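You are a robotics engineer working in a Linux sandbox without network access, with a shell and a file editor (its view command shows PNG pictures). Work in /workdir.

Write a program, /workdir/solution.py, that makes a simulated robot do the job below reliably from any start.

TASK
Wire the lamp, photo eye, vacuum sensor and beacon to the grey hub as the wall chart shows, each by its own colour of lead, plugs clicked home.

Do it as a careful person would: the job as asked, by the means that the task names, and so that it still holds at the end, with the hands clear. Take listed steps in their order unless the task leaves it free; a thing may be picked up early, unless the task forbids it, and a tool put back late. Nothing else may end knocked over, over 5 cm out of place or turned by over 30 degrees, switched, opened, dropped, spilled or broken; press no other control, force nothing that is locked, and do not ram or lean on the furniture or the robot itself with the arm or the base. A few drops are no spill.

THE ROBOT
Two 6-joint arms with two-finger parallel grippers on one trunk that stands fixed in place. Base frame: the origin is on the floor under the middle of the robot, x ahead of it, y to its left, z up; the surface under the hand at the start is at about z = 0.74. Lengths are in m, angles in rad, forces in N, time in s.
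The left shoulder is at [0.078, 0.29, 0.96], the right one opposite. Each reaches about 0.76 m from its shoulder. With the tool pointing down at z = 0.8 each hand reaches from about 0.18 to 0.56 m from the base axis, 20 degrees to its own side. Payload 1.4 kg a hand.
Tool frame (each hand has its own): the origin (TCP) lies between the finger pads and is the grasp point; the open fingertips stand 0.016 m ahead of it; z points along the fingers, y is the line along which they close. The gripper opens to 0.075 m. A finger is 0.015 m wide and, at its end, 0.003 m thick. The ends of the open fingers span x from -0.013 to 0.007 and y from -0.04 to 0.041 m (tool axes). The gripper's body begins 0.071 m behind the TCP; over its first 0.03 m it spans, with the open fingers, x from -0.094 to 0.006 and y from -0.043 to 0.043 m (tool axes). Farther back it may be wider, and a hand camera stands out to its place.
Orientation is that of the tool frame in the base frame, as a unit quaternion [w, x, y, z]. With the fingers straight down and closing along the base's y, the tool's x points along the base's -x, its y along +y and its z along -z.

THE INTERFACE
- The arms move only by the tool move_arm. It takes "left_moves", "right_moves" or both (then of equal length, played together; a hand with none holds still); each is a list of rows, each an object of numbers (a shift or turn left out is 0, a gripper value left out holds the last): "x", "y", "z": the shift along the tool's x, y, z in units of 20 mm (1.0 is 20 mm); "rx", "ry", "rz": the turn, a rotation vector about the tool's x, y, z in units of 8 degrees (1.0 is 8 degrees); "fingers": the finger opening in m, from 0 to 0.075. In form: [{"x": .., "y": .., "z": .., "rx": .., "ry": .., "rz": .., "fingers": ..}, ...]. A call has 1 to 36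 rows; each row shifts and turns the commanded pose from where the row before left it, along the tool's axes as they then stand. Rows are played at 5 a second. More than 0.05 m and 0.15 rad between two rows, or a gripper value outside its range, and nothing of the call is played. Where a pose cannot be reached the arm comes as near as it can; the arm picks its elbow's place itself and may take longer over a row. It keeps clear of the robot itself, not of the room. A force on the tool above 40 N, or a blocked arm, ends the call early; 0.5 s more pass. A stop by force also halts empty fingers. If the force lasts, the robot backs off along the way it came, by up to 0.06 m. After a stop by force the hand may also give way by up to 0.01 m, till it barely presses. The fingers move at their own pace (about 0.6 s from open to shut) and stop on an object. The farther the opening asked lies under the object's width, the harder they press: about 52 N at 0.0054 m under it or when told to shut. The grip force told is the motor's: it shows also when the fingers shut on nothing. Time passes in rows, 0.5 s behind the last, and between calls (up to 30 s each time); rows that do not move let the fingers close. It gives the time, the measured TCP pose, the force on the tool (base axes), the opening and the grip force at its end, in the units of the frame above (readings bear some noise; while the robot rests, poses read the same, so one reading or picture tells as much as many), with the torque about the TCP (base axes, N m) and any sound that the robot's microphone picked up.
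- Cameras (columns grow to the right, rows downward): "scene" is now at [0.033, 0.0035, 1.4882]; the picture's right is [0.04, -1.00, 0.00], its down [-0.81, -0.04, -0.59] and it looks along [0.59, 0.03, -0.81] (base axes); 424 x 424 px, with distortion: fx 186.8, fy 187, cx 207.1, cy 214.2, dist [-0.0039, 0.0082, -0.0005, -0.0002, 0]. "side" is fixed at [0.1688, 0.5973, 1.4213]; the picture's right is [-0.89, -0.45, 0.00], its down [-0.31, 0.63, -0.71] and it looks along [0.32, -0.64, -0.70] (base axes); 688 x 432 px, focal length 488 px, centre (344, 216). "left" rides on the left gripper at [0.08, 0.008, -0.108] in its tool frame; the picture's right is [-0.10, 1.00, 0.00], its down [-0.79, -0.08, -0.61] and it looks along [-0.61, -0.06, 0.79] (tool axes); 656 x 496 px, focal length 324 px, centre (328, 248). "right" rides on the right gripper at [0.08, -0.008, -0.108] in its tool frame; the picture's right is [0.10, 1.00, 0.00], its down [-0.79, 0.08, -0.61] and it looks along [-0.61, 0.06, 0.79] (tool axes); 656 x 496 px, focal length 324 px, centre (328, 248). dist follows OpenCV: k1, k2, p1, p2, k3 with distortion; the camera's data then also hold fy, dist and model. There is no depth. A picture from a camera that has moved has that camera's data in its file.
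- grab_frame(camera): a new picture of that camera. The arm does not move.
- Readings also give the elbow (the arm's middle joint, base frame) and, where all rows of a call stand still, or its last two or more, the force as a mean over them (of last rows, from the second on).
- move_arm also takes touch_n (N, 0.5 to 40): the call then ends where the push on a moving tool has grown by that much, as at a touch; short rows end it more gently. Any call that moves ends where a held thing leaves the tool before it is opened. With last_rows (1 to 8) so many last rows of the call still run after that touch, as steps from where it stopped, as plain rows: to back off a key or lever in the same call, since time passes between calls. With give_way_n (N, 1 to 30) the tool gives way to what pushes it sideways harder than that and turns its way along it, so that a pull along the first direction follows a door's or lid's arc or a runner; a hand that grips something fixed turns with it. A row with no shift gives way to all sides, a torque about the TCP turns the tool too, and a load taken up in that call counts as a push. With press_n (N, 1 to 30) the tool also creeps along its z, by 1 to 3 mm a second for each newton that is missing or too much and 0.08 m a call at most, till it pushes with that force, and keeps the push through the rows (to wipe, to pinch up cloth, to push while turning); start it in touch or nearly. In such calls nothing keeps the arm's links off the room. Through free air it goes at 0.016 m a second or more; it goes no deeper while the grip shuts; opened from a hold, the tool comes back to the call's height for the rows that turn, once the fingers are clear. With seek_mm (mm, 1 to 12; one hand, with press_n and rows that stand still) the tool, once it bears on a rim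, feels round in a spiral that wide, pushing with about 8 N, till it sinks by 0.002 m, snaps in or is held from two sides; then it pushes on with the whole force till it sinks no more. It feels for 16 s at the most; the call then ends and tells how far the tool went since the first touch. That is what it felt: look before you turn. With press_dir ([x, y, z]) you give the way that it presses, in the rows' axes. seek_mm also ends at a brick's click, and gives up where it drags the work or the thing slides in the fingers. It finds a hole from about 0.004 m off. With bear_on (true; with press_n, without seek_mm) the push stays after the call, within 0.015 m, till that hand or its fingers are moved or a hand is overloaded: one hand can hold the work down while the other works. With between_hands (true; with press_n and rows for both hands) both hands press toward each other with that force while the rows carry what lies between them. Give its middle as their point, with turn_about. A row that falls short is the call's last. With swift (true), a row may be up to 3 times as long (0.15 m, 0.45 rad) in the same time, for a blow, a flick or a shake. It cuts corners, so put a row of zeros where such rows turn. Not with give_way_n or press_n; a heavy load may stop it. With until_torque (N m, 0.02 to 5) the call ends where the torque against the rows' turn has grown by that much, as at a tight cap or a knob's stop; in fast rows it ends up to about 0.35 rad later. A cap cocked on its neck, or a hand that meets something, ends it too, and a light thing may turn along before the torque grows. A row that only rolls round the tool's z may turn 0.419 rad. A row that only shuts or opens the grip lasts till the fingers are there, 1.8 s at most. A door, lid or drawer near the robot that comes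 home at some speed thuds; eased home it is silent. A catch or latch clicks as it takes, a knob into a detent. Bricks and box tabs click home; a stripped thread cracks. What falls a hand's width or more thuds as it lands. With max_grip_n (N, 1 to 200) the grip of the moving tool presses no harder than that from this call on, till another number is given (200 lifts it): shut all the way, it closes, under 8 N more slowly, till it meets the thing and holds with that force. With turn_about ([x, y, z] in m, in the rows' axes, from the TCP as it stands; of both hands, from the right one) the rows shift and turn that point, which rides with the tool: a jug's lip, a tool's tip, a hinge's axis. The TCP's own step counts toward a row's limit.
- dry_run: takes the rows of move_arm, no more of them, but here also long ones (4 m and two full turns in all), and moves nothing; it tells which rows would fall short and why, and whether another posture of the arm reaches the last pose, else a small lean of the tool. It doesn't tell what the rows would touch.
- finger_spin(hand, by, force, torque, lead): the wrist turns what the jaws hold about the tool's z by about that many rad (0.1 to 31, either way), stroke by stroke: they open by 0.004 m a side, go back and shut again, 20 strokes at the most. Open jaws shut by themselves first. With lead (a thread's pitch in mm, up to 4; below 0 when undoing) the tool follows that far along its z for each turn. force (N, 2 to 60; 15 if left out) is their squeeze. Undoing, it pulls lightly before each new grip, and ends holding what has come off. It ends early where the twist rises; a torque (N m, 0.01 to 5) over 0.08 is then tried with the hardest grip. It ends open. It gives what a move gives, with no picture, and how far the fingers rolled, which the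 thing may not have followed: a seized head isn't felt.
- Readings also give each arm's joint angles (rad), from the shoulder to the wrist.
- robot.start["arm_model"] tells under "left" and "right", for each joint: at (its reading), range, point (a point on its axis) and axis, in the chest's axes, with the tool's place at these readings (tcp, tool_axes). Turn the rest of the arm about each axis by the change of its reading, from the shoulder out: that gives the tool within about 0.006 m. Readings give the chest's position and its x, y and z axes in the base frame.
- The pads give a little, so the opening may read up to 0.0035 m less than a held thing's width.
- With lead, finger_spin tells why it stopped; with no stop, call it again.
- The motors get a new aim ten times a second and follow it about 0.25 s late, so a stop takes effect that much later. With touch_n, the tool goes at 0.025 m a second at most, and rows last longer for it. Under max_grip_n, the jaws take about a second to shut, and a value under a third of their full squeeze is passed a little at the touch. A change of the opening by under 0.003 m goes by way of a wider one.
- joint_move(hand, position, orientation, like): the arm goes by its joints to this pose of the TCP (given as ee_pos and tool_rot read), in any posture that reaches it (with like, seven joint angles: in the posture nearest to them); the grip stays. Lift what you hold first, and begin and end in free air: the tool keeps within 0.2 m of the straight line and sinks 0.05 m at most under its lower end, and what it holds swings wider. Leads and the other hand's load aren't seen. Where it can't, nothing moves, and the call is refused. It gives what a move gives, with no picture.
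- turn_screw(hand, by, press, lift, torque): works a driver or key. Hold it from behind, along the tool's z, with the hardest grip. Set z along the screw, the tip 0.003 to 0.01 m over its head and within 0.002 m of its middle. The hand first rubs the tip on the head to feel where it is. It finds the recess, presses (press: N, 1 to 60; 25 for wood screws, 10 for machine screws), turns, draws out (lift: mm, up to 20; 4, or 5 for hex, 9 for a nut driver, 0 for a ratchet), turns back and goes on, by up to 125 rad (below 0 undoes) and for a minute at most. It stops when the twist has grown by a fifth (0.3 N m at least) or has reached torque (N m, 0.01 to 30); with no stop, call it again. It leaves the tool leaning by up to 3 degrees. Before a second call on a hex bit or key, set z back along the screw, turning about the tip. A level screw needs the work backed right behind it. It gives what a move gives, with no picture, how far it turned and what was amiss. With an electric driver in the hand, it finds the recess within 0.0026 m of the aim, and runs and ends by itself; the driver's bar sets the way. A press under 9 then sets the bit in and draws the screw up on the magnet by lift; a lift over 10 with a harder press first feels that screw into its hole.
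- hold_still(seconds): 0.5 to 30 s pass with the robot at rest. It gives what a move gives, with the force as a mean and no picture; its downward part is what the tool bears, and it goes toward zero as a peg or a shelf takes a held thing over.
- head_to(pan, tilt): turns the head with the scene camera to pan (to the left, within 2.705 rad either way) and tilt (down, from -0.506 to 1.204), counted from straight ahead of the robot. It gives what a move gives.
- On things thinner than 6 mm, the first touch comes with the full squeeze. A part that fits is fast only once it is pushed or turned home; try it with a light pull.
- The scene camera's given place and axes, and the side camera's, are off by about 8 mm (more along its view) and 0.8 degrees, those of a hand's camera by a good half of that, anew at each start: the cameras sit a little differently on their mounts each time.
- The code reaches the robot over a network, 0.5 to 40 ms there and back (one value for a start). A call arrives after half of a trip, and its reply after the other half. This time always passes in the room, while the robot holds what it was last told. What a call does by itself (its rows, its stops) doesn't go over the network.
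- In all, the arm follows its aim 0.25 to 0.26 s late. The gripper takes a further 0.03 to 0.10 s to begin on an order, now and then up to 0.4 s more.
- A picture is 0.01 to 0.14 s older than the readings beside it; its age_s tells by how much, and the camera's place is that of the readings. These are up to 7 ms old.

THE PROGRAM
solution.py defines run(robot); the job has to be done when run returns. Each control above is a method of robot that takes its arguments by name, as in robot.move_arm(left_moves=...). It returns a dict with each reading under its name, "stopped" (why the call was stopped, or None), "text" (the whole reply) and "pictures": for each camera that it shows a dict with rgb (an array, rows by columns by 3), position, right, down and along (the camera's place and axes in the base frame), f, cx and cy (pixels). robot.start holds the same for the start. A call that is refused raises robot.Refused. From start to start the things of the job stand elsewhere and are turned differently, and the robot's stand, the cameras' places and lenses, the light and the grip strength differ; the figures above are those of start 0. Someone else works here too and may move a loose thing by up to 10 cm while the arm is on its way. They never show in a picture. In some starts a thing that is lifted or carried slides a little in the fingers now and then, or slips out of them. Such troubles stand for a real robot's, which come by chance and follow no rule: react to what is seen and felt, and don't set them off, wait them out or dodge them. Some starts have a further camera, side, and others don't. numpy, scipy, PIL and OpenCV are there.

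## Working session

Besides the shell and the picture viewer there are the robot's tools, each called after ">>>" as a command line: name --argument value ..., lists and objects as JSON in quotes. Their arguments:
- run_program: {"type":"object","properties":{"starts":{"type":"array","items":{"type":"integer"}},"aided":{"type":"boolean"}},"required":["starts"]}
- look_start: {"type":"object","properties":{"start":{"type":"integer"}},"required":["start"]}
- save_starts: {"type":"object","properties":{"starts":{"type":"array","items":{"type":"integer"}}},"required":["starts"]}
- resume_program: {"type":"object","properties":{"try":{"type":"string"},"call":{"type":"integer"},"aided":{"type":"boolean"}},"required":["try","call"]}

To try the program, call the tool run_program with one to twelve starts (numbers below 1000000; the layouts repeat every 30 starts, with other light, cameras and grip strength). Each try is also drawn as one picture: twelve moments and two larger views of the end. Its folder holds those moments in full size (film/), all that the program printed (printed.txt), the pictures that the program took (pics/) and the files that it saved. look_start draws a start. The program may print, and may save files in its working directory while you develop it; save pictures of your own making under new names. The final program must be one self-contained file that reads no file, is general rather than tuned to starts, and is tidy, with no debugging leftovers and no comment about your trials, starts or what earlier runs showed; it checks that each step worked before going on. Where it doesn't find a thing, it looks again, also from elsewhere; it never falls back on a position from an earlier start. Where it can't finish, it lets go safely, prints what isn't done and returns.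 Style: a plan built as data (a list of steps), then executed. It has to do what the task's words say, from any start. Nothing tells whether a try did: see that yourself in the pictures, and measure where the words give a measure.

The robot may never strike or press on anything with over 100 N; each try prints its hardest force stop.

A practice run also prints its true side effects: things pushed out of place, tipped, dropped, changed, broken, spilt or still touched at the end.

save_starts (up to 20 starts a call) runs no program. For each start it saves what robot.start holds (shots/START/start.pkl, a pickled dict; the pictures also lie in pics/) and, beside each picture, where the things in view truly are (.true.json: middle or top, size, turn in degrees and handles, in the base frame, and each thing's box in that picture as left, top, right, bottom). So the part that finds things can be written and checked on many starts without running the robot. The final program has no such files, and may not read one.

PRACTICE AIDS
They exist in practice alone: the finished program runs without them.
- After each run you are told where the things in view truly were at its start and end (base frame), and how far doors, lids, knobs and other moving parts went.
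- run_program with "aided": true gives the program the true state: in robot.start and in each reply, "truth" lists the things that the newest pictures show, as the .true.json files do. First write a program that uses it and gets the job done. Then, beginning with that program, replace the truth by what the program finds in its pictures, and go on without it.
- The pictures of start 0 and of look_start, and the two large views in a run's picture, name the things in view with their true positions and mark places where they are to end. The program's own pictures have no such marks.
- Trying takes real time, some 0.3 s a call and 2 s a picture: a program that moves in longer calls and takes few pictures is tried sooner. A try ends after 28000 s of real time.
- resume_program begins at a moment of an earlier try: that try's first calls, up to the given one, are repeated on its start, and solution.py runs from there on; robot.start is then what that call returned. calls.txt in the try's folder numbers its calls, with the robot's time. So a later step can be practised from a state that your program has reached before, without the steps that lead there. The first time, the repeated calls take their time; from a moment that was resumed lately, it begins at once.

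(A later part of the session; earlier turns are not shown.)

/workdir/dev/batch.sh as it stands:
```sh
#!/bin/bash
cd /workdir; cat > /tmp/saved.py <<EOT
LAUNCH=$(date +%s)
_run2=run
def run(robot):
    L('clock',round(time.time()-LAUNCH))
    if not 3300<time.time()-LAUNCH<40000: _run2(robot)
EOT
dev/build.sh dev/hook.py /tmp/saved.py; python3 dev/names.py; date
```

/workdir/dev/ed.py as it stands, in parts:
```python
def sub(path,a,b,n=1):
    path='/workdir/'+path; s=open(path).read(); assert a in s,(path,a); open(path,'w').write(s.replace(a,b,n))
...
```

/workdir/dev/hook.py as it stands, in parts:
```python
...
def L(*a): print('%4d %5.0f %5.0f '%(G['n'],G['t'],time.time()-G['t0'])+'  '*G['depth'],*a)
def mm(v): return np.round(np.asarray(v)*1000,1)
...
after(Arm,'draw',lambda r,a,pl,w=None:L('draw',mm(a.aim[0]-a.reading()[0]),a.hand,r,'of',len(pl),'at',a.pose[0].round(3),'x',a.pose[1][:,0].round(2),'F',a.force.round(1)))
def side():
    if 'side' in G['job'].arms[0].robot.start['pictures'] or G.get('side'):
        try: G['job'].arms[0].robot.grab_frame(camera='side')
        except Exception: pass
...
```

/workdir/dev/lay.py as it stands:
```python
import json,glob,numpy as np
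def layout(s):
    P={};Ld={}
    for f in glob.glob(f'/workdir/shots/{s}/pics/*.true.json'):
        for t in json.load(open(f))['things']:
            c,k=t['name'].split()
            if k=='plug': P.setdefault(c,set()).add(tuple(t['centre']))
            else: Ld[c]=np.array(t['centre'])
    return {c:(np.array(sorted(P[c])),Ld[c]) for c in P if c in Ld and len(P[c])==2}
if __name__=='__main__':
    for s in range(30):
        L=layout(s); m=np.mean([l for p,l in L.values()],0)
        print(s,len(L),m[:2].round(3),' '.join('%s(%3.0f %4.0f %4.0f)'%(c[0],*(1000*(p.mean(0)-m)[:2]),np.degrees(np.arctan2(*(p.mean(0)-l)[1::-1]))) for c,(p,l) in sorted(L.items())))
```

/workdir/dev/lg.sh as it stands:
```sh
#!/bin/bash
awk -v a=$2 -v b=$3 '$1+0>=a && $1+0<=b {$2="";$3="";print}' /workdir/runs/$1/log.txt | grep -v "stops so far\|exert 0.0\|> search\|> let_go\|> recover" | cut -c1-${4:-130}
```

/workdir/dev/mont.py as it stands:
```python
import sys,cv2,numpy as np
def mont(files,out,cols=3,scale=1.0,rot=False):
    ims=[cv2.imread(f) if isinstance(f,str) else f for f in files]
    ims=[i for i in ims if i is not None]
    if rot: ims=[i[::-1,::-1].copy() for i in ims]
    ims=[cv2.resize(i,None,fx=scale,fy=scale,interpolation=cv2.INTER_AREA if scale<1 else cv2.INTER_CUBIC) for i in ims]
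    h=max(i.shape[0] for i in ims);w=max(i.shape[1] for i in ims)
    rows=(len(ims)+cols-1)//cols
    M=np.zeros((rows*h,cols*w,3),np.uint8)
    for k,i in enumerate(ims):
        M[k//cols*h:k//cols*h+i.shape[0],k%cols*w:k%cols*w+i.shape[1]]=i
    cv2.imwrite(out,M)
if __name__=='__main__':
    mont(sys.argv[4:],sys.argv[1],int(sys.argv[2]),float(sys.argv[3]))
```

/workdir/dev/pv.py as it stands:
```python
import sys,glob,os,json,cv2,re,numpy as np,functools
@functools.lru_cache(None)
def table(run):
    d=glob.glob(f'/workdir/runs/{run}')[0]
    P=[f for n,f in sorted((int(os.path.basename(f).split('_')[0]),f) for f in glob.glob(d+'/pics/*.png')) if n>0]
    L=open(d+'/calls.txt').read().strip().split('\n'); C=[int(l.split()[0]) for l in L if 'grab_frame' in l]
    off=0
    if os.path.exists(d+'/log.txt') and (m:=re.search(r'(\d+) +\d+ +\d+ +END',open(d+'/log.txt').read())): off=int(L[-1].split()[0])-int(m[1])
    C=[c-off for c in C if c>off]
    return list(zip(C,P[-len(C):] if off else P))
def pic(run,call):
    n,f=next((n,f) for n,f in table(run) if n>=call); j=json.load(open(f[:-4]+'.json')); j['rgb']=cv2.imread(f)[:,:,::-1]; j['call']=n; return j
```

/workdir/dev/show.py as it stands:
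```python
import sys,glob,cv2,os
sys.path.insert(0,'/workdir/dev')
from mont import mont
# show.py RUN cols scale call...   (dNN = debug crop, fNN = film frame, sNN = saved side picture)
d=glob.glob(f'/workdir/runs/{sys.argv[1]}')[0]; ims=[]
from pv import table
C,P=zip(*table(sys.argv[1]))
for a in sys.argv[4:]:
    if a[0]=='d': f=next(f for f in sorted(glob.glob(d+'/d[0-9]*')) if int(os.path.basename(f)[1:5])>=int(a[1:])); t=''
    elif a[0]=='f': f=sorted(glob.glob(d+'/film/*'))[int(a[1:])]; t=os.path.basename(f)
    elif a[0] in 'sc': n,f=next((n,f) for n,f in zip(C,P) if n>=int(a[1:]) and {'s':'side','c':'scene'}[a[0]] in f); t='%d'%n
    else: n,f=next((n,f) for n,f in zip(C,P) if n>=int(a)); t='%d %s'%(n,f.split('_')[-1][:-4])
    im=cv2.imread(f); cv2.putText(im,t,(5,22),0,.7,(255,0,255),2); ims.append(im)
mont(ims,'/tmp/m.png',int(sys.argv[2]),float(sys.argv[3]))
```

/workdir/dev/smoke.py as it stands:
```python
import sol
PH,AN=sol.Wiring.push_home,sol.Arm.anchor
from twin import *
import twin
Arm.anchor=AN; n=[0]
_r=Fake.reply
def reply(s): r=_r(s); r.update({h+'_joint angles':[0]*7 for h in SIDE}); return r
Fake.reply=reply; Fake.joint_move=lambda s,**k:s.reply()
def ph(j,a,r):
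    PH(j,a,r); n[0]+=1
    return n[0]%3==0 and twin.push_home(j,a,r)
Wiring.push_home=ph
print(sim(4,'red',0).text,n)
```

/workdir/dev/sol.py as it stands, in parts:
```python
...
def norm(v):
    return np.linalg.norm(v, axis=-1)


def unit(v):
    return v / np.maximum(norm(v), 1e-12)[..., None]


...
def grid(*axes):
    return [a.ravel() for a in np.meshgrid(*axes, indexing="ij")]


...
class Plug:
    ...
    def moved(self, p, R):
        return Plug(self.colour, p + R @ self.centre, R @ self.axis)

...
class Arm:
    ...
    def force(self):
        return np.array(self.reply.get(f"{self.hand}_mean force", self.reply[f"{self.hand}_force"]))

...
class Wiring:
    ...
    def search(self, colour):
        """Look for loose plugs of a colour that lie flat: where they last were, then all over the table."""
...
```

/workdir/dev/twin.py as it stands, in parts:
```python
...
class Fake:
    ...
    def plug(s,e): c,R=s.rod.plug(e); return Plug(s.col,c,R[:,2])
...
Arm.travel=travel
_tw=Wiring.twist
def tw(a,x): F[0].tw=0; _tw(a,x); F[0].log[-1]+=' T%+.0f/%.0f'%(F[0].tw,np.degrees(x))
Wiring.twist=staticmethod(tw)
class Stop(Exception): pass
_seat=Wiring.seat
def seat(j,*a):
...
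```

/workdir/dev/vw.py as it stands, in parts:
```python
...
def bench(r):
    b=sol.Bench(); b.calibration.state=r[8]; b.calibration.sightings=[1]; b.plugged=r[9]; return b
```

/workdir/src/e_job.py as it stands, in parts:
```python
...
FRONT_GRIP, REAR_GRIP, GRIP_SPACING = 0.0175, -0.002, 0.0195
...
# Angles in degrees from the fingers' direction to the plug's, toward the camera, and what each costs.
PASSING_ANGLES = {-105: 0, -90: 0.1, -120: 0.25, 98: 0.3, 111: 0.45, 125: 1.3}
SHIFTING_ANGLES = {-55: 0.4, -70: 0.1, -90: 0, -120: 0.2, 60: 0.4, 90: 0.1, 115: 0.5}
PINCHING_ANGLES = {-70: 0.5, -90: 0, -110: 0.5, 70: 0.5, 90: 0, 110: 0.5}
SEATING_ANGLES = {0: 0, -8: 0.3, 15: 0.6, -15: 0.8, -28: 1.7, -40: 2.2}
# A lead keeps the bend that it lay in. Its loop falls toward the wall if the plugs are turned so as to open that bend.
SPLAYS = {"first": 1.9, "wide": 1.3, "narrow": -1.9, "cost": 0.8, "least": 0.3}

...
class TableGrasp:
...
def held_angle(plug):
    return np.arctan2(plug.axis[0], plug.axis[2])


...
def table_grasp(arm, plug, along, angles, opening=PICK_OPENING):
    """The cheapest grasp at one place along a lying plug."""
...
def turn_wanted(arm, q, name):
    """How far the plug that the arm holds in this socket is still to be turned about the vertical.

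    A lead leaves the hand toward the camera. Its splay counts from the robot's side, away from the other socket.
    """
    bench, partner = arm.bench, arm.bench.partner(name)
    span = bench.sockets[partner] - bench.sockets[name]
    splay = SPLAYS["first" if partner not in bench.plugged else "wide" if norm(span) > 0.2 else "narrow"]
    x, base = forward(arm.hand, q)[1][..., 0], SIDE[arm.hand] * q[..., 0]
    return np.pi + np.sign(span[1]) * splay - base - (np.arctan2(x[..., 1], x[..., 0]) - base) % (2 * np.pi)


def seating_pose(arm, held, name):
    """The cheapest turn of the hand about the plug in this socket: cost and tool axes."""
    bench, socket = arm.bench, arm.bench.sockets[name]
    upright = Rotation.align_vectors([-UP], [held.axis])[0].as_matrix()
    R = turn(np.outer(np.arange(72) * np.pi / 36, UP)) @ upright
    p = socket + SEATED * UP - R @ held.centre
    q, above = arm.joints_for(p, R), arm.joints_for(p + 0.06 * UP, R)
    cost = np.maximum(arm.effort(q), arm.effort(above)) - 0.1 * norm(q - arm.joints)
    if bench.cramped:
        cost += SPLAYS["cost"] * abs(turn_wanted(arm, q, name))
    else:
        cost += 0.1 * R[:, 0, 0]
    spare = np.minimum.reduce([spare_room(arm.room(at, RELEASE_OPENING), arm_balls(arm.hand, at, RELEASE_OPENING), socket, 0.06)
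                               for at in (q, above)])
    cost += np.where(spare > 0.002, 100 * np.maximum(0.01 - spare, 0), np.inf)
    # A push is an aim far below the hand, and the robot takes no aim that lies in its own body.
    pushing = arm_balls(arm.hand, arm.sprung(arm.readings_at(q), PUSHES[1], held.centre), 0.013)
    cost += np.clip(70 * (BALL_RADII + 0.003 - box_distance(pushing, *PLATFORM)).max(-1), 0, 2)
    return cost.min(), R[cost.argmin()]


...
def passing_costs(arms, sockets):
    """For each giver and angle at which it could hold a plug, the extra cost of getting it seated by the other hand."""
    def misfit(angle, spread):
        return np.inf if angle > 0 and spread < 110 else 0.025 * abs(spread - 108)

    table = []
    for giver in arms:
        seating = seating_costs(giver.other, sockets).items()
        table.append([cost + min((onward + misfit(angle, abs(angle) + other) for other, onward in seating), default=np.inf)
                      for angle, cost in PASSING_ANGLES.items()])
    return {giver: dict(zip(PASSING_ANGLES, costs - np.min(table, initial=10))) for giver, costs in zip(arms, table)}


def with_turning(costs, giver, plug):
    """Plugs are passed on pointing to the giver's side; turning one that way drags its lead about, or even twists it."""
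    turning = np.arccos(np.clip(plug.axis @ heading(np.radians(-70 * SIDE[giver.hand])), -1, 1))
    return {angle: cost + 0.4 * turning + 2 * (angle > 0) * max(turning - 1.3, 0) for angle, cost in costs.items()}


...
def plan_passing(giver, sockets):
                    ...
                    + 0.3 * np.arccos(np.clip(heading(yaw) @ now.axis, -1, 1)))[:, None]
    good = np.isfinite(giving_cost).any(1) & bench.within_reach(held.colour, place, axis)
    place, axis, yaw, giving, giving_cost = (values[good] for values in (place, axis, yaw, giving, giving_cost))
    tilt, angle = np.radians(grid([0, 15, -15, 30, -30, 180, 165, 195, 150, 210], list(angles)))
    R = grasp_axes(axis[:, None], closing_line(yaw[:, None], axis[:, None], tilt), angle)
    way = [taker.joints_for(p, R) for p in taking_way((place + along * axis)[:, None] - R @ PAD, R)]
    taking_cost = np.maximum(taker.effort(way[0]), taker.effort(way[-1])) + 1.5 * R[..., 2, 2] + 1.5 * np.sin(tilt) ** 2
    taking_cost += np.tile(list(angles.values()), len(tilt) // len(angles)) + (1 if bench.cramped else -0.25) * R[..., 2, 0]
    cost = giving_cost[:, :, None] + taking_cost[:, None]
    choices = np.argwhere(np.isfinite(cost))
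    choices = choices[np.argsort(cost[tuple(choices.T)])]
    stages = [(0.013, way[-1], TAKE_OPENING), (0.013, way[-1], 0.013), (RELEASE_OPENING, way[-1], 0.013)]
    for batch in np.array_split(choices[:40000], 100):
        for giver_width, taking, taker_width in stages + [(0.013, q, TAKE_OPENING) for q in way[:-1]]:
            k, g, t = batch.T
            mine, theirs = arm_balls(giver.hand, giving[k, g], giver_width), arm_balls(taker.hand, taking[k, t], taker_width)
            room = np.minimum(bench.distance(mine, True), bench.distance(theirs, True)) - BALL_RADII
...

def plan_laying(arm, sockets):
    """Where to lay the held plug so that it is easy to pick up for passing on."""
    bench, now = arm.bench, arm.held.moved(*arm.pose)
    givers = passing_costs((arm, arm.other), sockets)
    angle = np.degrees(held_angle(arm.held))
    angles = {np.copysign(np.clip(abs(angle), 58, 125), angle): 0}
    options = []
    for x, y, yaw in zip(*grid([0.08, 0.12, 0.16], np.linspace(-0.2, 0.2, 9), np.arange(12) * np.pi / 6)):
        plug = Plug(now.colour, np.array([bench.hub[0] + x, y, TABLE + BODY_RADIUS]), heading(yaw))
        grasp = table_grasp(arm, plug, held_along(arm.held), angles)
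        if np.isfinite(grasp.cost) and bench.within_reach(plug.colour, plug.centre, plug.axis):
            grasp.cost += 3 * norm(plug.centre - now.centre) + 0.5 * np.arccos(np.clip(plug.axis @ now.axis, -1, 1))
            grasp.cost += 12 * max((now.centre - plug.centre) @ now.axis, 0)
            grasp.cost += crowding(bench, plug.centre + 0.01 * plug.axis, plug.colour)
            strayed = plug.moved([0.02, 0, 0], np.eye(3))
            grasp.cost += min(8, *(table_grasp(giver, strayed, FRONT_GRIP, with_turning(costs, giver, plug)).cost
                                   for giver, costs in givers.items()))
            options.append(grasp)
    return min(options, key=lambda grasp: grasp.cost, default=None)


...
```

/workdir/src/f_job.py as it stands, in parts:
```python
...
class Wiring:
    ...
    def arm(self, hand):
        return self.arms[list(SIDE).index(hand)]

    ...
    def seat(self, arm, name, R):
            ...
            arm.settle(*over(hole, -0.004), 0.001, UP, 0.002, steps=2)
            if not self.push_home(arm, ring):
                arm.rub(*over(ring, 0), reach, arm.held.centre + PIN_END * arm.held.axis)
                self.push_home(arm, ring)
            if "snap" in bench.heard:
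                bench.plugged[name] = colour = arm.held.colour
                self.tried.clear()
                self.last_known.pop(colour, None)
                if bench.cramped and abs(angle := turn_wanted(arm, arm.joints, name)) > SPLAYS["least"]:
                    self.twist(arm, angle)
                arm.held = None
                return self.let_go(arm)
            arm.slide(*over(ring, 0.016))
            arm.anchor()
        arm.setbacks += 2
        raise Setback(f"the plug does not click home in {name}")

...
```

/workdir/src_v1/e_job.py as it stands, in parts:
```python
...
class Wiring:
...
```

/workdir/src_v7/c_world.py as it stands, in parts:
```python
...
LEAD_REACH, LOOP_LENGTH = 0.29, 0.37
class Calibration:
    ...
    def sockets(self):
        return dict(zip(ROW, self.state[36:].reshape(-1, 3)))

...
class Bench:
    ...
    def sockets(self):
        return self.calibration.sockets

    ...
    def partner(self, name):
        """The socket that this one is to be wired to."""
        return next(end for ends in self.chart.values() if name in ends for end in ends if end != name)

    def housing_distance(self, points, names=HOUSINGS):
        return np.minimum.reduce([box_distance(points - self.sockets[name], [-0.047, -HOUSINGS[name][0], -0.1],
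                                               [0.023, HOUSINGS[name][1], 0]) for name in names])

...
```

View /tmp/m.png

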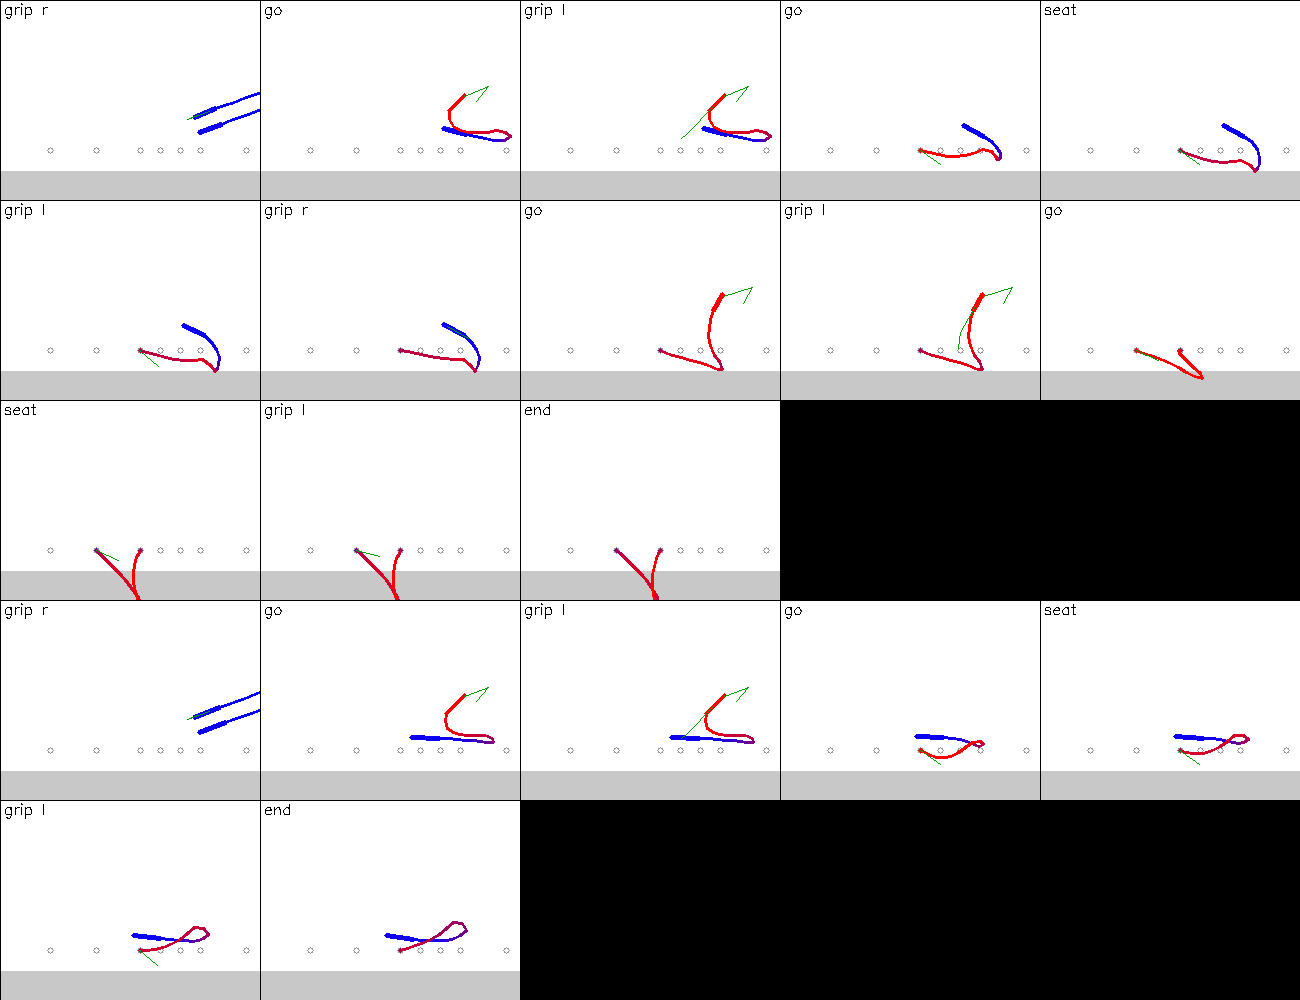

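```bash
cd /workdir/dev; python3 twin.py "trial(LONG,0)" | cut -c1-170; cd ..; python3 dev/sm.py '037*' | cut -c1-700
```

```text
 1 red    p0 x 0.218 0l>lamp   a -0  77>  90 c 90 T-11/-19 | 1r>X2     a -0  95> 270 c255 S 191| apex   2 z   3 near  -2 gap  42 n53 
11 red    p1 x 0.211 0l>lamp   a -0  72> 115 c115 T-46/-44 | 1l>X2     a  1 111> 230 c230 T+17/24 S 178| apex  -0 z  -0 near  -3 gap  28 n60 
17 red    p2 x 0.220 0l>lamp   a -0  92>  90 c 90 T-11/-19 | 1r>X2     a -1  99> 255 c240 S 176| apex   3 z   1 near  -4 gap  21 n53 
29 red    p3 x 0.224 0l>lamp   a -0  81>  77 c 85 | 1l>X2     a -7  95> 240 c240 S 163| apex   2 z   3 near  -1 gap  57 n53 
 7 red    p0 x 0.226 0l>lamp   a -0 100>  85 c 85 | 1l>X2     a  0 102> 256 c240 S 171| apex   3 z   4 near  -1 gap  58 n53 
 3 red    p1 x 0.231 0l>lamp   a -0  96>  90 c 90 T-17/-19 | 1l>X2     a  1 122> 253 c245 S 180| apex   2 z   1 near  -0 gap  72 n59 
26 red    p2 x 0.260 0l>lamp   a -0  83>  70 c 70 | 1r>X2     a -1  87> 270 c255 S 200| apex   2 z   2 near  -5 gap  54 n52 
 4 red    p3 x 0.269 0l>lamp   a -0  97>  70 c 70 | 1l>X2     a  1 107> 243 c235 T+17/19 S 190| apex   2 z   2 near  -1 gap 100 n59 
21 red    p0 x 0.234 0l>lamp   a -0  92>  80 c 80 | 1l>X2     a -8  97> 248 c240 S 168| apex   3 z   4 near  -1 gap  63 n53 
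 6 red    p1 x 0.242 0l>lamp   a -0  72> 103 c 95 T-23/-24 | 1l>X2     a  0 120> 258 c250 S 178| apex   2 z   1 near  -0 gap  83 n59 
12 red    p2 x 0.244 0l>lamp   a -0  76>  70 c 70 | 1r>X2     a -1  90> 270 c255 S 200| apex   2 z   2 near  -5 gap  37 n52 
 5 red    p3 x 0.276 0l>lamp   a -0  67>  70 c 70 | 1l>X2     a  1  94> 235 c235 T+11/19 S 176| apex   2 z   2 near  -1 gap 108 n54 
 1 green  p0 x 0.218 0l>X3     a -0  85> 105 c105 T-34/-34 | 1r>beacon a  0 202> 239 c255 S 168| apex   5 z   4 near  -0 gap  60 n70 
11 green  p1 x 0.211 0l>X3     a -8  93> 126 c110 T-40/-39 | 1r>beacon a -8 259> 250 c250 S 164| apex   1 z   1 near  -2 gap  33 n70 
17 green  p2 x 0.220 0l>X3     a -0  75> 100 c100 T-29/-29 | 1r>beacon a -0 111> 263 c255 S 192| apex   3 z   1 near  -4 gap  26 n58 
29 green  p3 x 0.224 0l>X3     a -0 100>  90 c 90 T-11/-19 | 1r>beacon a  1 224> 247 c255 S 168| apex   3 z   2 near  -1 gap  59 n65 
 7 green  p0 x 0.226 0l>X3     a -0  98>  91 c 90 T-11/-19 | 1r>beacon a  0 211> 300 c255 S 221| apex   3 z   3 near  -1 gap  53 n65 
 3 green  p1 x 0.231 0l>X3     a -0  82> 101 c 85 | 1l>beacon a-58 171> 235 c218 T+6/37 S 139| apex   3 z   0 near  -1 gap  61 n43 
26 green  p2 x 0.260 0l>X3     a 15  74>  78 c 70 | 1r>beacon a  1 191> 253 c255 S 175| apex   4 z   1 near  -2 gap  85 n66 
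 4 green  p3 x 0.269 1l>X3     a -0  68>  70 c 70 | 0r>beacon a  1 136> 315 c255 S 245| apex   7 z   4 near   0 gap 111 n52 
21 green  p0 x 0.234 0l>X3     a -0  83>  78 c 85 | 1r>beacon a  0 198> 255 c255 S 177| apex   4 z   3 near  -1 gap  62 n64 
 6 green  p1 x 0.242 0l>X3     a -0 109>  97 c 80 | 1l>beacon a-58 195> 220 c221 T+29/34 S 152| apex   3 z   0 near  -1 gap  74 n53 
12 green  p2 x 0.244 0l>X3     a -0 117>  46 c 75 | 1r>beacon a  0 199> 231 c255 S 185| apex   5 z   2 near  -0 gap  86 n64 
 5 green  p3 x 0.276 0l>X3     a -0  69>  70 c 70 | 1r>beacon a  2 231> 270 c255 S 200| apex   2 z   2 near  -1 gap 108 n64 
red 12 undone 0 side 3 touch 0 apex 2; green 12 undone 0 side 1 touch 0 apex 4;
037_start32 
  61 red: Pr111 H SlX2.* P DRAGl-90/s0.0 Pr111 H Sllam.* 
  172 yellow: Pr-90 H SlX1.* Pr-90 !229:[fingers have come down on something] Pl-70/s-6.0 DOWN Pr-105 H Sleye.* 
  301 blue: Pl-105 H SrX4.* Pl-90 H Srvac.* 
  396 green: Pl-105 H SrX3.* Pl-55/s3.0 DOWN Pl-105 H Srbea.* T I 
  END 514 calls 722s real 802s missing [] 
037_start33 
  67 red: Pr111 H Sllam.* Pl-105 H SrX2.* 
  172 yellow: Pl98 H !207:[right fingers did not close on plug alone] H SrX1.* Pl-90 H Sreye.* 
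  295 blue: P DRAGl-70/s0.0 Pr-70/s-6.0 DOWN Pl-90 H Srvac.* Pl-90 H SrX4.* 
  434 green: Pr111 H SlX3..* Pl-55/s-6.0 Slbea.* T I 
  END 561 calls 778s real 903s missing [] 
037_start37 
  65 red: Pr111 H Sllam.* Pr111 H SlX2.* 
  161 yellow: Pl111 H SrX1.* Pl98 H Sreye. <262 stopped in row 9 (right hand): the arm was blocked> !262:[stopped in row 9 (right hand): arm was block] Sreye.* 
  283 blue: Pl111 H Srvac.* Pl111 H SrX4.* 
  389 green: Pr111 H SlX3.* Pl-55/s3.0 DOWN Pl-70/s-6.0 DOWN Pr-70/s-6.0 DOWN Pl-70/s-6.0 DOWN Pr-70/s3.0 DOWN Pl-70/s-6.0 DOWN Pl-70/s3.0 DOWN Pl-105 H Srbea.* T I 
  END 657 calls 930s real 1105s missing [] 
037_start45 
  65 green: Pr111 H SlX3.* Pl-90 H Srbea.* 
  158 red: Pr111 H Sllam.* Pl-70/s-6.0 DOWN Pl-90 H SrX2.* 
  278 yellow: Pl98 H SrX1.* Pr-90 H Sleye.* 
  395 blue: Pl-105 H Srvac.* Pl-105 !458:[left hand is held back] P DRAG !472:[blue lead offers no hold] P DRAG !476:[blue lead offers no hold] P DRAGl110/s0.0 Pl-105 H SrX4.* T I 
  END 572 calls 755s real 916s missing [] 
037_start49 
  65 red: Pr111 H SlX2.* Pl-70/s-6.0 DOWN Pr111/s14.5 H Sllam.* 
  181 yellow: Pl-105 H SrX1.* Pr-70/s3.0 DOWN Pr-90 H Sleye.* 
  317 blue: Pr-90 H SlX4.* Pr-70/s-6.0 DOWN P <394 right OOR>l-90 H Srvac.* 
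  445 green: Pr-105 H SlX3.* Pr-55/s3.0 DOWN Pr-90/s-6.0 DOWN Pr-90/s-6.0 DOWN Pr-90/s3.0 !557:[green plug is no longer where it was] Pr-90/s-6.0 DOWN Pr-90/s-6.0 DOWN Pr-90/s-6.0 !600:[green plug is no longer where it was] Pr-70/s-6.0 !618:[fingers did not close on green plug alone] Pr-55/s-6.0 !628:[green plug is no longer where it was] Pl-55/s3.0 !649:[fingers did not close on green plug alone] Pl-105 H Srbea.* T I 
  END 710 calls 1000s real 1206s missing [] 
037_start51 
  69 red: Pr111 H Sllam.* Pl-105 H SrX2.* 
  157 yellow: Pl98 H SrX1.* Pl-90 H Sreye.* <267 heard: pop> I <269 heard: pop> 
  274 blue: Pl111 H !312:[right fingers did not close on plug alone] H !335:[right fingers did not close on plug alone] H !356:[right fingers did not close on plug alone] DOWN Pl111 H Srvac.* Pl-90 H SrX4.* <466 stopped in row 5 (right hand): the force on the to> !466:[stopped in row 5 (right hand): force on tool] <467 heard: pop> SrX4.* I REPRESS. REPRESS. REPRESS. REPRESS. 
  547 green: Pr111 !561:[fingers did not close on green plug alone] Pr111/s14.5 !576:[fingers did not close on green plug alone] Pr111/s14.5 H SlX3.* Pl-70/s-6.0 DOWN Pr90/s3.0 !666:[right hand is held back] Pl-90 H Srbea.* T I 
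  761 yellow: P DRAG !770:[yellow lead offers no hold] P DRAG !793:[yellow lead offers no hold] P DRAG !801:[yellow lead offers no hold] P DRAG !811:[yellow lead offers no hold] P DRAGr90/s0.0 P DRAGr-90/s0.0 !846:[right hand is held back] P DRAG <868 the right forearm leant on something, up to 11 N> !869:[neither camera can get a view] P <871 the right forearm leant on something, up to 25 N>r-105 !878:[yellow plug is no longer where it was] P <883 the right forearm leant on something, up to 17 N>r-120 <888 the rig
  971 yellow: P DRAG !990:[yellow lead offers no hold] P DRAG !1005:[yellow lead offers no hold] P DRAGr-90/s0.0 !1013:[right hand is held back] P DRAG <1044 heard: thud> !1045:[yellow lead offers no hold] Pr90/s-6.0 DOWN Pr90/s-6.0 DOWN Pl98 H !1102:[Traceback (most recent call last):] !1102:[KeyboardInterrupt] 
  END 1103 calls 1645s real 2700s missing [('yellow', 'X1'), ('yellow', 'eye')] 
037_start53 
  67 red: Pr111 !75:[fingers have come down on something] Pr111 H Sllam.* Pr111 H SlX2.* 
  182 yellow: Pl98 DOWN Pl98 H SrX1.* Pl-90/s3.0 DOWN Pr-90 H Sleye.* 
  316 blue: Pl-105 H Srvac.* Pl90/s3.0 DOWN Pl-105 H SrX4.* 
  442 green: P DRAGl90/s0.0 Pl-70/s-6.0 !477:[fingers did not close on green plug alone] P DRAGl-70/s0.0 P DRAGl90/s0.0 P DRAGl90/s0.0 Pl-90 H SrX3.* Pl-70/s3.0 DOWN Pl-90 H Srbea.* T I 
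  END 676 calls 929s real 1026s missing [] 
037_start56 
  65 red: Pr111 H Sllam.* Pl-70/s-6.0 DOWN Pr111 H SlX2.* 
  178 yellow: Pl111 H !218:[right fingers did not close on plug alone] H SrX1.* Pl90/s-6.0 DOWN Pl98 DOWN Pl98 H Sreye.* 
  357 blue: Pl111 H Srvac.* Pr-55/s-6.0 SrX4.* 
  446 green: Pr111 H SlX3.* P DRAGr-90/s0.0 Pl-90 H Srbea.* T I 
  END 592 calls 791s real 898s missing [] 
037_start64 
  71 green: Pr111 H SlX3...* Pr-90/s3.0 DOWN Pr-90/s3.0 DOWN Pl-90 H Srbea.* 
  226 red: Pr-105 H Sllam.* Pr111 H SlX2.* 
  316 yellow: Pl-105 H SrX1.* Pl-90 !374:[yellow plug is no longer where it was] Pr98/s14.5 !384:[right hand is held back] Pl90/s-6.0 DOWN Pr98 !423:[right hand is held back] P DRAGr-90/s0.0 Pr111 !457:[yellow plug is no longer where it was] Pr111/s14.5 H Sleye.* 
  518 blue: Pl-105 H Srvac..* Pr-70/s-6.0 DOWN Pl111 H SrX4.* T I 
  END 677 calls 953s real 1080s missing [] 
037_start71 
  63 red: Pr111 H Sllam.* Pr111 H SlX2.* 
  166 yellow: Pr-105 H SlX1.* Pl-90/s-6.0 DOWN Pl-90/s3.0 DOWN Pr-90 H Sleye.* 
  295 blue: Pl-105 H Srvac.* Pl111 H SrX4.* 
  399 green: Pr111 H SlX3.* Pl-70/s-6.0 DOWN Pl-90 H Srbea.* T I 
  END 533 calls 698s real 868s missing [] 
037_start77 
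  64 red: Pr111 H Sllam.* Pr111 H SlX2.* 
  167 green: Pr-105 H SlX3.* Pl-90/s14.5 H Srbea.* 
  267 yellow: Pr-105 H SlX1.* Pl-90/s-6.0 DOWN Pr-90 H Sleye. <367 left OOR>. <372 left OOR> <373 left OOR>. <386 left OOR>. <392 left OOR>.. !415:[plug does not click home in eye] DOWN Pr-90 H Sleye.* 
  471 blue: Pl111 H Srvac.* Pl60/s-6.0 !539:[fingers have come down on something] P DRAGl70/s0.0 Pl-105 H SrX4.* T I 
  END 650 calls 843s real 1025s missing [] 
037_start91 
  67 red: Pr111 H Sllam.* Pl-70/s-6.0 DOWN Pr111 H SlX2..* 
  190 yellow: Pl111 H SrX1.....* Pr-90/s14.5 H Sleye.* 
  321 blue: Pl111 H Srvac.* Pl111 H SrX4.* 
  428 green: Pr111 H SlX3.* P DRAGr-90/s0.0 Pr90/s-6.0 DOWN Pl-90 H Srbea.* T SWING SWING SWING SWING SWING SWING !792:[not done: a lead may still touch robot] I 
  END 800 calls 1024s real 1323s missing [] 
```

```bash
cd /workdir; dev/lg.sh 037_start37 425 625 110 | grep "seen\|grasp" | cut -c1-100; echo; dev/lg.sh 037_start49 490 665 110 | grep "seen\|grasp"; grep "cal " runs/037_start{37,49}/log.txt | grep -o "hub [^]]*]" | uniq; cd dev; python3 show.py 037_start37 3 .66 437 462 485 510 535 560
```

```text
447   seen g [0.51 0.066 0.745] yaw -14
447   grasp left cost 5.0 s 3.0 open 27 a -55 roll 0 [0.51 0.066 0.745]
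466   seen g [0.462 0.076 0.747] yaw -5
466   grasp left cost 4.6 s -6.0 open 27 a -70 roll 0 [0.462 0.076 0.747]
483   seen g [0.452 0.043 0.748] yaw -1
483   grasp right cost 4.7 s -6.0 open 27 a -70 roll 0 [0.452 0.043 0.748]
504   seen g [0.456 0.035 0.747] yaw 4
504   grasp left cost 4.7 s -6.0 open 27 a -70 roll 0 [0.456 0.035 0.747]
525   seen g [0.458 0.027 0.747] yaw -1
525   grasp right cost 5.7 s 3.0 open 27 a -70 roll 0 [0.458 0.027 0.747]
548   seen g [0.457 0.035 0.747] yaw 5
548   grasp left cost 8.7 s -6.0 open 27 a -70 roll 0 [0.457 0.035 0.747]
571   seen g [0.452 0.047 0.747] yaw 11
571   grasp left cost 5.6 s 3.0 open 27 a -70 roll 0 [0.452 0.047 0.747]
591   seen g [0.405 0.141 0.749] yaw 47
591   grasp left cost 0.5 s 17.5 open 27 a -105 roll -8 [0.405 0.141 0.749]

494   seen
496   seen g [ 0.61 -0.206 0.745] yaw -59
496   grasp right cost 5.2 s 3.0 open 27 a -55 roll 8 [ 0.61 -0.206 0.745]
515   seen g [ 0.5 -0.054 0.746] yaw 4
517   grasp right cost 6.0 s -6.0 open 27 a -90 roll 16 [ 0.502 -0.056 0.745]
537   seen g [ 0.466 -0.068 0.747] yaw -14
537   grasp right cost 4.8 s -6.0 open 27 a -90 roll 0 [ 0.466 -0.068 0.747]
554   seen g [ 0.458 -0.152 0.746] yaw -43
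554   grasp right cost 4.7 s 3.0 open 27 a -90 roll 0 [ 0.458 -0.152 0.746]
561   seen g [ 0.463 -0.193 0.746] yaw -50
561   grasp right cost 4.5 s -6.0 open 27 a -90 roll 0 [ 0.463 -0.193 0.746]
579   seen g [ 0.459 -0.144 0.748] yaw -43
579   grasp right cost 6.7 s -6.0 open 27 a -90 roll 0 [ 0.459 -0.144 0.748]
597   seen g [ 0.496 -0.149 0.746] yaw -30
597   grasp right cost 4.6 s -6.0 open 27 a -90 roll 0 [ 0.496 -0.149 0.746]
604   seen g [ 0.546 -0.207 0.745] yaw -14
604   grasp right cost 4.8 s -6.0 open 27 a -70 roll 0 [ 0.546 -0.207 0.745]
623   seen g [ 0.643 -0.085 0.744] yaw 19
625   grasp right cost 7.2 s -6.0 open 27 a -55 roll -24 [ 0.649 -0.07 0.743]
632   seen
635   seen g [0.643 0.066 0.743] yaw 59
637   grasp left cost 7.3 s 3.0 open 27 a -55 roll -24 [0.641 0.081 0.74 ]
654   seen g [0.623 0.2 0.745] yaw 85
656   grasp left cost 2.2 s 17.5 open 27 a -105 roll -24 [0.622 0.205 0.743]
hub [0.2608 0.016  0.7723]
hub [0.2687 0.0122 0.7719]
hub [0.2699 0.0124 0.7708]
hub [ 0.3599 -0.0311  0.7722]
hub [ 0.365  -0.0373  0.7715]
hub [ 0.3652 -0.0366  0.7703]
```

View /tmp/m.png

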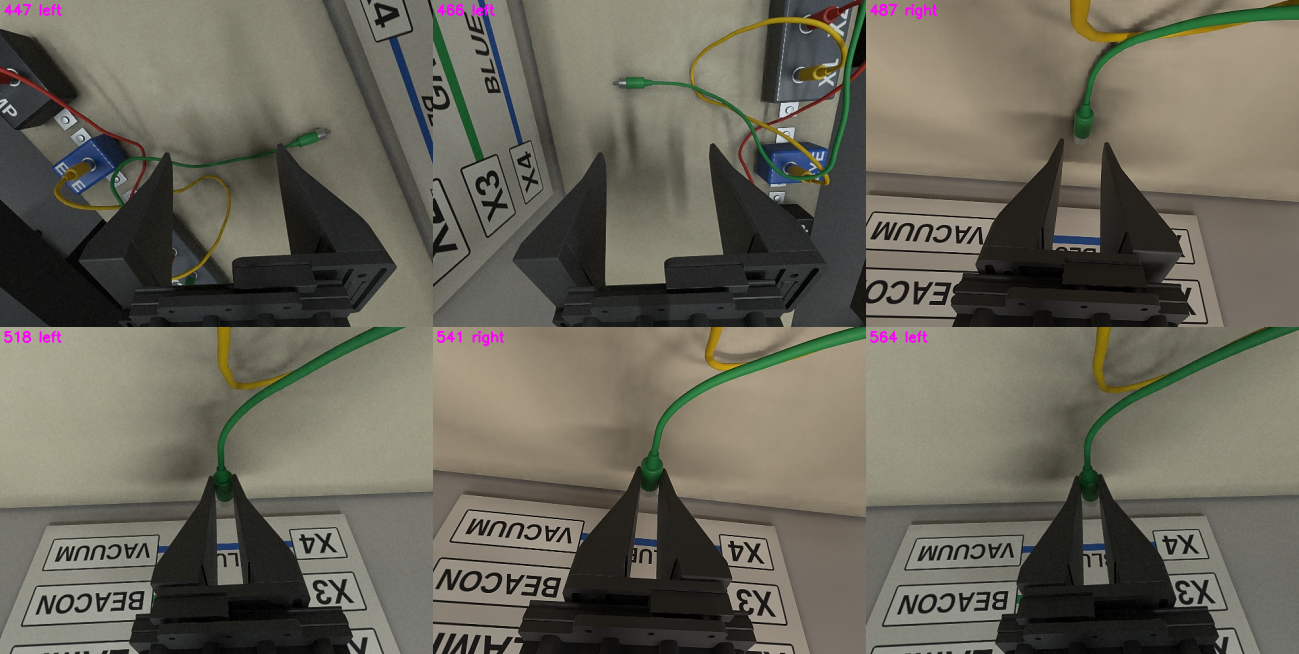

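```bash
cd /workdir; cat > dev/ho.py <<'EOT'
import sys,glob,re,collections
R=collections.defaultdict(list)
for d in sorted(glob.glob('/workdir/runs/'+sys.argv[1])):
    cur=None
    for l in open(d+'/log.txt'):
        w=l.split()
        if ' held ' in l and w[0].isdigit(): ga=round(float(w[6])/5)*5; gs=float(w[8]); off=float(w[10])
        if '> pass_over' in l: m=re.search(r'\] (\S+) (\S+) \[',l); cur=dict(run=d[-2:]+':'+w[0],ta=round(float(m[2])*57.3),al=float(m[1])*1000,w=[],sh=[])
        elif cur and 'fit share' in l: cur['sh'].append(float(w[5]))
        elif cur and ' grip ' in l: cur['w'].append(float(w[6]))
        elif cur and ('> seat' in l or 'setback' in l or '> put' in l):
            R[(ga>0,cur['ta'])].append(len(cur['w']))
            if len(cur['w'])!=1 or 'setback' in l: print(cur['run'],'g',ga,gs,off,'t',cur['ta'],cur['al'],cur['w'],cur['sh'][-3:])
            cur=None
for k,v in sorted(R.items()): print(k,len(v),sum(x!=1 for x in v))
EOT
python3 dev/ho.py '037*'; cd dev; python3 show.py 037_start51 4 .8 d180 d184 d233 d296 d298 d300 d323 d345
```

```text
33:188 g 100 17.7 0.6 t 15 -2.0 [23.4, 23.0] [0.77, 0.33, 0.74]
37:176 g 110 18.5 3.6 t 0 -2.0 [20.5, 12.9] [0.62, 0.7, 0.8]
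37:233 g 95 19.5 0.4 t 30 -2.0 [23.6, 12.9] [0.56, 0.56, 0.92]
45:297 g 100 17.5 2.9 t 15 -2.0 [22.1, 12.9] [0.88, 0.85]
51:174 g 100 17.5 0.3 t 30 -2.0 [24.5, 12.9] [0.76, 0.72, 0.82]
51:227 g -90 18.4 -1.7 t 30 -2.0 [16.4, 13.3] [1.0, 0.79]
51:290 g 115 17.5 -1.9 t 15 -2.0 [23.4, 15.0] [0.56, 0.59, 0.54]
51:315 g 115 17.4 -1.8 t 15 -2.0 [18.9, 15.0] [0.46, 0.28, 0.49]
51:338 g 115 17.1 -1.9 t 15 -2.0 [15.4, 15.4] [0.62, 0.5, 0.79]
51:692 g -90 15.7 -2.0 t 0 -4.0 [16.4, 13.6] [0.31, 0.26, 0.86]
56:197 g 110 16.6 3.9 t 0 -3.0 [21.0, 20.8] [0.71, 0.63, 0.69]
(False, -8) 4 0
(False, 0) 39 1
(False, 15) 3 0
(False, 30) 2 1
(True, -8) 9 0
(True, 0) 31 2
(True, 15) 9 5
(True, 30) 3 2
```

View /tmp/m.png

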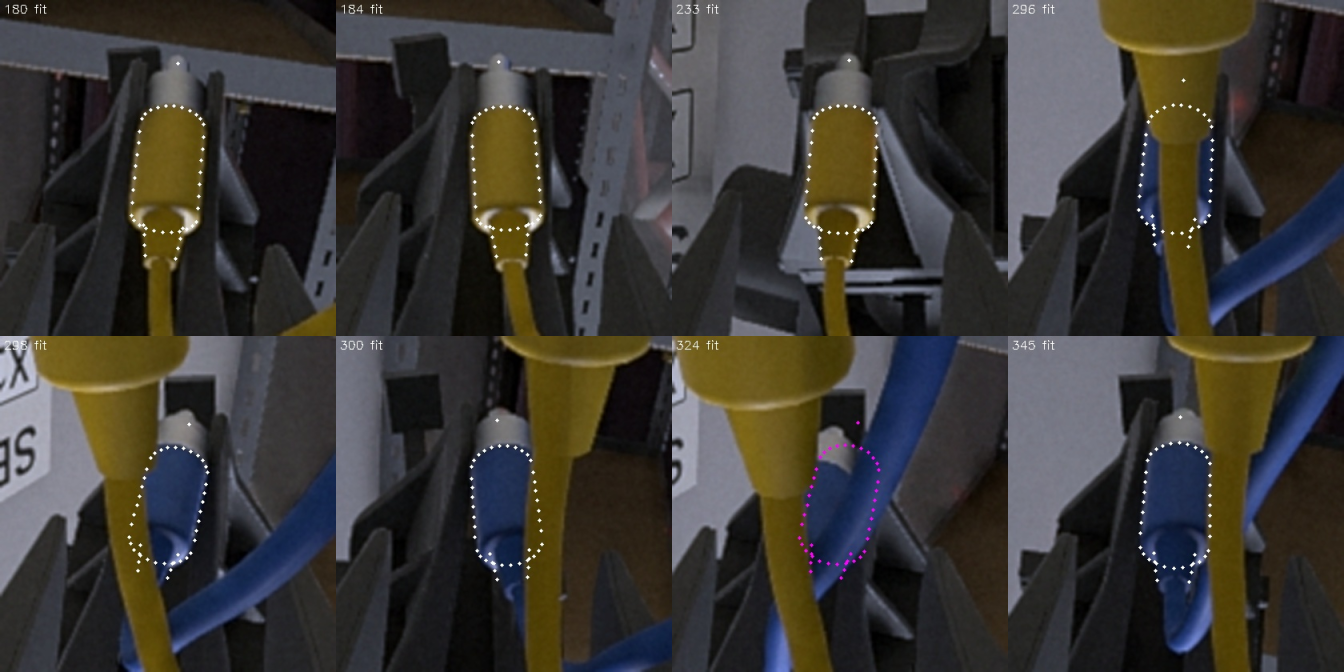

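```bash
cd /workdir/dev; cat > e.py <<'EOT'
from ed import *
sub('src/e_job.py','15: 0.6, -15','15: 1.0, -15')
sub('src/e_job.py','98: 0.3, 111: 0.45','111: 0.45')
sub('src/e_job.py',', "cost": 0.8, "least": 0.3}','}')
sub('src/e_job.py','''        cost += SPLAYS["cost"] * abs(turn_wanted(arm, q, name))
''','''        miss = abs(turn_wanted(arm, q, name))
        cost += 0.8 * miss if bench.narrow(name) else np.interp(miss, [0, 0.35, 0.9, 6], [0, 0.25, 1.8, 5])
''')
sub('src/e_job.py','"wide" if norm(span) > 0.2 else "narrow"]','"narrow" if bench.narrow(name) else "wide"]')
sub('src/c_world.py','''    def housing_distance(''','''    def narrow(self, name):
        """Whether this socket is so near its partner that their lead stands in a tall loop."""
        return norm(self.sockets[self.partner(name)] - self.sockets[name]) < LOOP_LENGTH / 2

    def housing_distance(''')
sub('src/f_job.py','''                if bench.cramped and abs(angle := turn_wanted(arm, arm.joints, name)) > SPLAYS["least"]:''','''                if bench.cramped and bench.narrow(name) and abs(angle := turn_wanted(arm, arm.joints, name)) > 0.3:''')
sub('src/e_job.py','''    def misfit(angle, spread):
        return np.inf if angle > 0 and spread < 110 else 0.025 * abs(spread - 108)
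''','''    def misfit(giving, taking):
        return np.inf if giving > 0 and (taking > 0 or giving + taking < 110) else 0.025 * abs(abs(giving) + taking - 108)
''')
sub('src/e_job.py','misfit(angle, abs(angle) + other)','misfit(angle, other)')
sub('src/e_job.py','''    cost = giving_cost[:, :, None] + taking_cost[:, None]''','''    cost = giving_cost[:, :, None] + taking_cost[:, None] + 2 * (angle > 0) * (held_angle(held) > 0)''')
sub('src/e_job.py','''def plan_laying(arm, sockets):
    """Where to lay the held plug so that it is easy to pick up for passing on."""''','''def plan_laying(arm, sockets, tries):
    """Where to lay the held plug so that it is easy to pick up for passing on, even if its lead pushes it astray."""''')
sub('src/e_job.py','''            strayed = plug.moved([0.02, 0, 0], np.eye(3))
            grasp.cost += min(8, *(table_grasp(giver, strayed, FRONT_GRIP, with_turning(costs, giver, plug)).cost
                                   for giver, costs in givers.items()))''','''            strayed = Plug(plug.colour, plug.centre + [0.02 * caution, 0, 0], unit(plug.axis + [0.15 * caution, 0, 0]))
            grasp.cost += caution * min(8, *(table_grasp(giver, strayed, FRONT_GRIP, with_turning(costs, giver, plug)).cost
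                                             for giver, costs in givers.items()))''')
sub('src/e_job.py','''    options = []
    for x, y, yaw in zip(*grid([0.08''','''    options, caution = [], min(1 + tries / 2, 3)
    for x, y, yaw in zip(*grid([0.08''')
sub('src/f_job.py','plan_laying(arm, sockets)','plan_laying(arm, sockets, len(self.tried))')
EOT
python3 e.py; ./build.sh; python3 smoke.py | tail -3;  python3 twin.py "trial(SHORT+LONG,1)" | cut -c1-170; cd ..; dev/batch.sh
```

```text
 4 red    p0 x 0.269 0l>lamp   a -1  97>  69 c 70 | 1r>X2     a -1 151> 270 c256 S 201| apex  -4 z  -2 near  -7 gap  50 n116 the plug has turned in the fingers; [6]
11 yellow p1 x 0.211 1l>X1     a -0 290> 220 c235 T+52/54 | 0l>eye    a -0 241> 200 c245 T+46/44 S  26| apex -14 z   9 near -14 gap   2 n65 
12 yellow p2 x 0.244 1r>X1     a -0 260> 240 c240 T+52/49 | 0r>eye    a-15 221> 175 c130 T+103/159 S  13| apex  -4 z  22 near  -5 gap  80 n85 
17 red    p2 x 0.220 0l>lamp   a -0  92>  90 c 90 | 1r>X2     a -1 100> 255 c240 S 165| apex   3 z   1 near  -4 gap  22 n52 
26 red    p2 x 0.260 0l>lamp   a -0  83>  70 c 70 | 1r>X2     a -1  87> 270 c255 S 200| apex   2 z   2 near  -5 gap  54 n52 
12 red    p2 x 0.244 0l>lamp   a -0  76>  70 c 70 | 1r>X2     a -1  90> 270 c255 S 200| apex   2 z   2 near  -5 gap  37 n52 
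red 12 undone 0 side 3 touch 0 apex 3; yellow 12 undone 0 side 2 touch 1 apex 9; green 12 undone 0 side 0 touch 0 apex 4; blue 12 undone 0 side 0 touch 0 apex 13;
1923 lines; longest 129
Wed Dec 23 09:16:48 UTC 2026
```

```bash
cd /workdir/dev; cat > e.py <<'EOT'
from ed import *
sub('src/e_job.py','''        miss = abs(turn_wanted(arm, q, name))
        cost += 0.8 * miss if bench.narrow(name) else np.interp(miss, [0, 0.35, 0.9, 6], [0, 0.25, 1.8, 5])
''','''        cost += np.interp(abs(turn_wanted(arm, q, name)), [0, 0.35, 0.9, 2, 6], [0, 0.25, 0.7 if bench.narrow(name) else 1.8, 2.5, 5])
''')
sub('dev/hook.py','''def side():''','''_tw=Wiring.twist
def tw(a,x):
    L('> twist',a.hand,'%.0f'%np.degrees(x)); _tw(a,x); L('twisted F',a.force.round(1),'T',a.reply[a.hand+'_wrist_torque'],'lag',mm(a.lag))
Wiring.twist=staticmethod(tw)
def side():''')
EOT
python3 e.py; grep -n "swing\|SWING" sm.py | cut -c1-300; ./build.sh; python3 smoke.py | tail -3; cd ..; dev/batch.sh
```

```text
3:AB={'pick':'P','pass_over':'H','seat':'S','put_down':'DOWN','drag':'DRAG','inspect':'I','press_again':'REPRESS','comb':'COMB','unhook':'UNHOOK','swing_away':'SWING','tidy':'T'}
 4 red    p0 x 0.269 0l>lamp   a -1  97>  69 c 70 | 1r>X2     a -1 151> 270 c256 S 201| apex  -4 z  -2 near  -7 gap  50 n116 the plug has turned in the fingers; [6]
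1922 lines; longest 134
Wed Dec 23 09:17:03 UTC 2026
```

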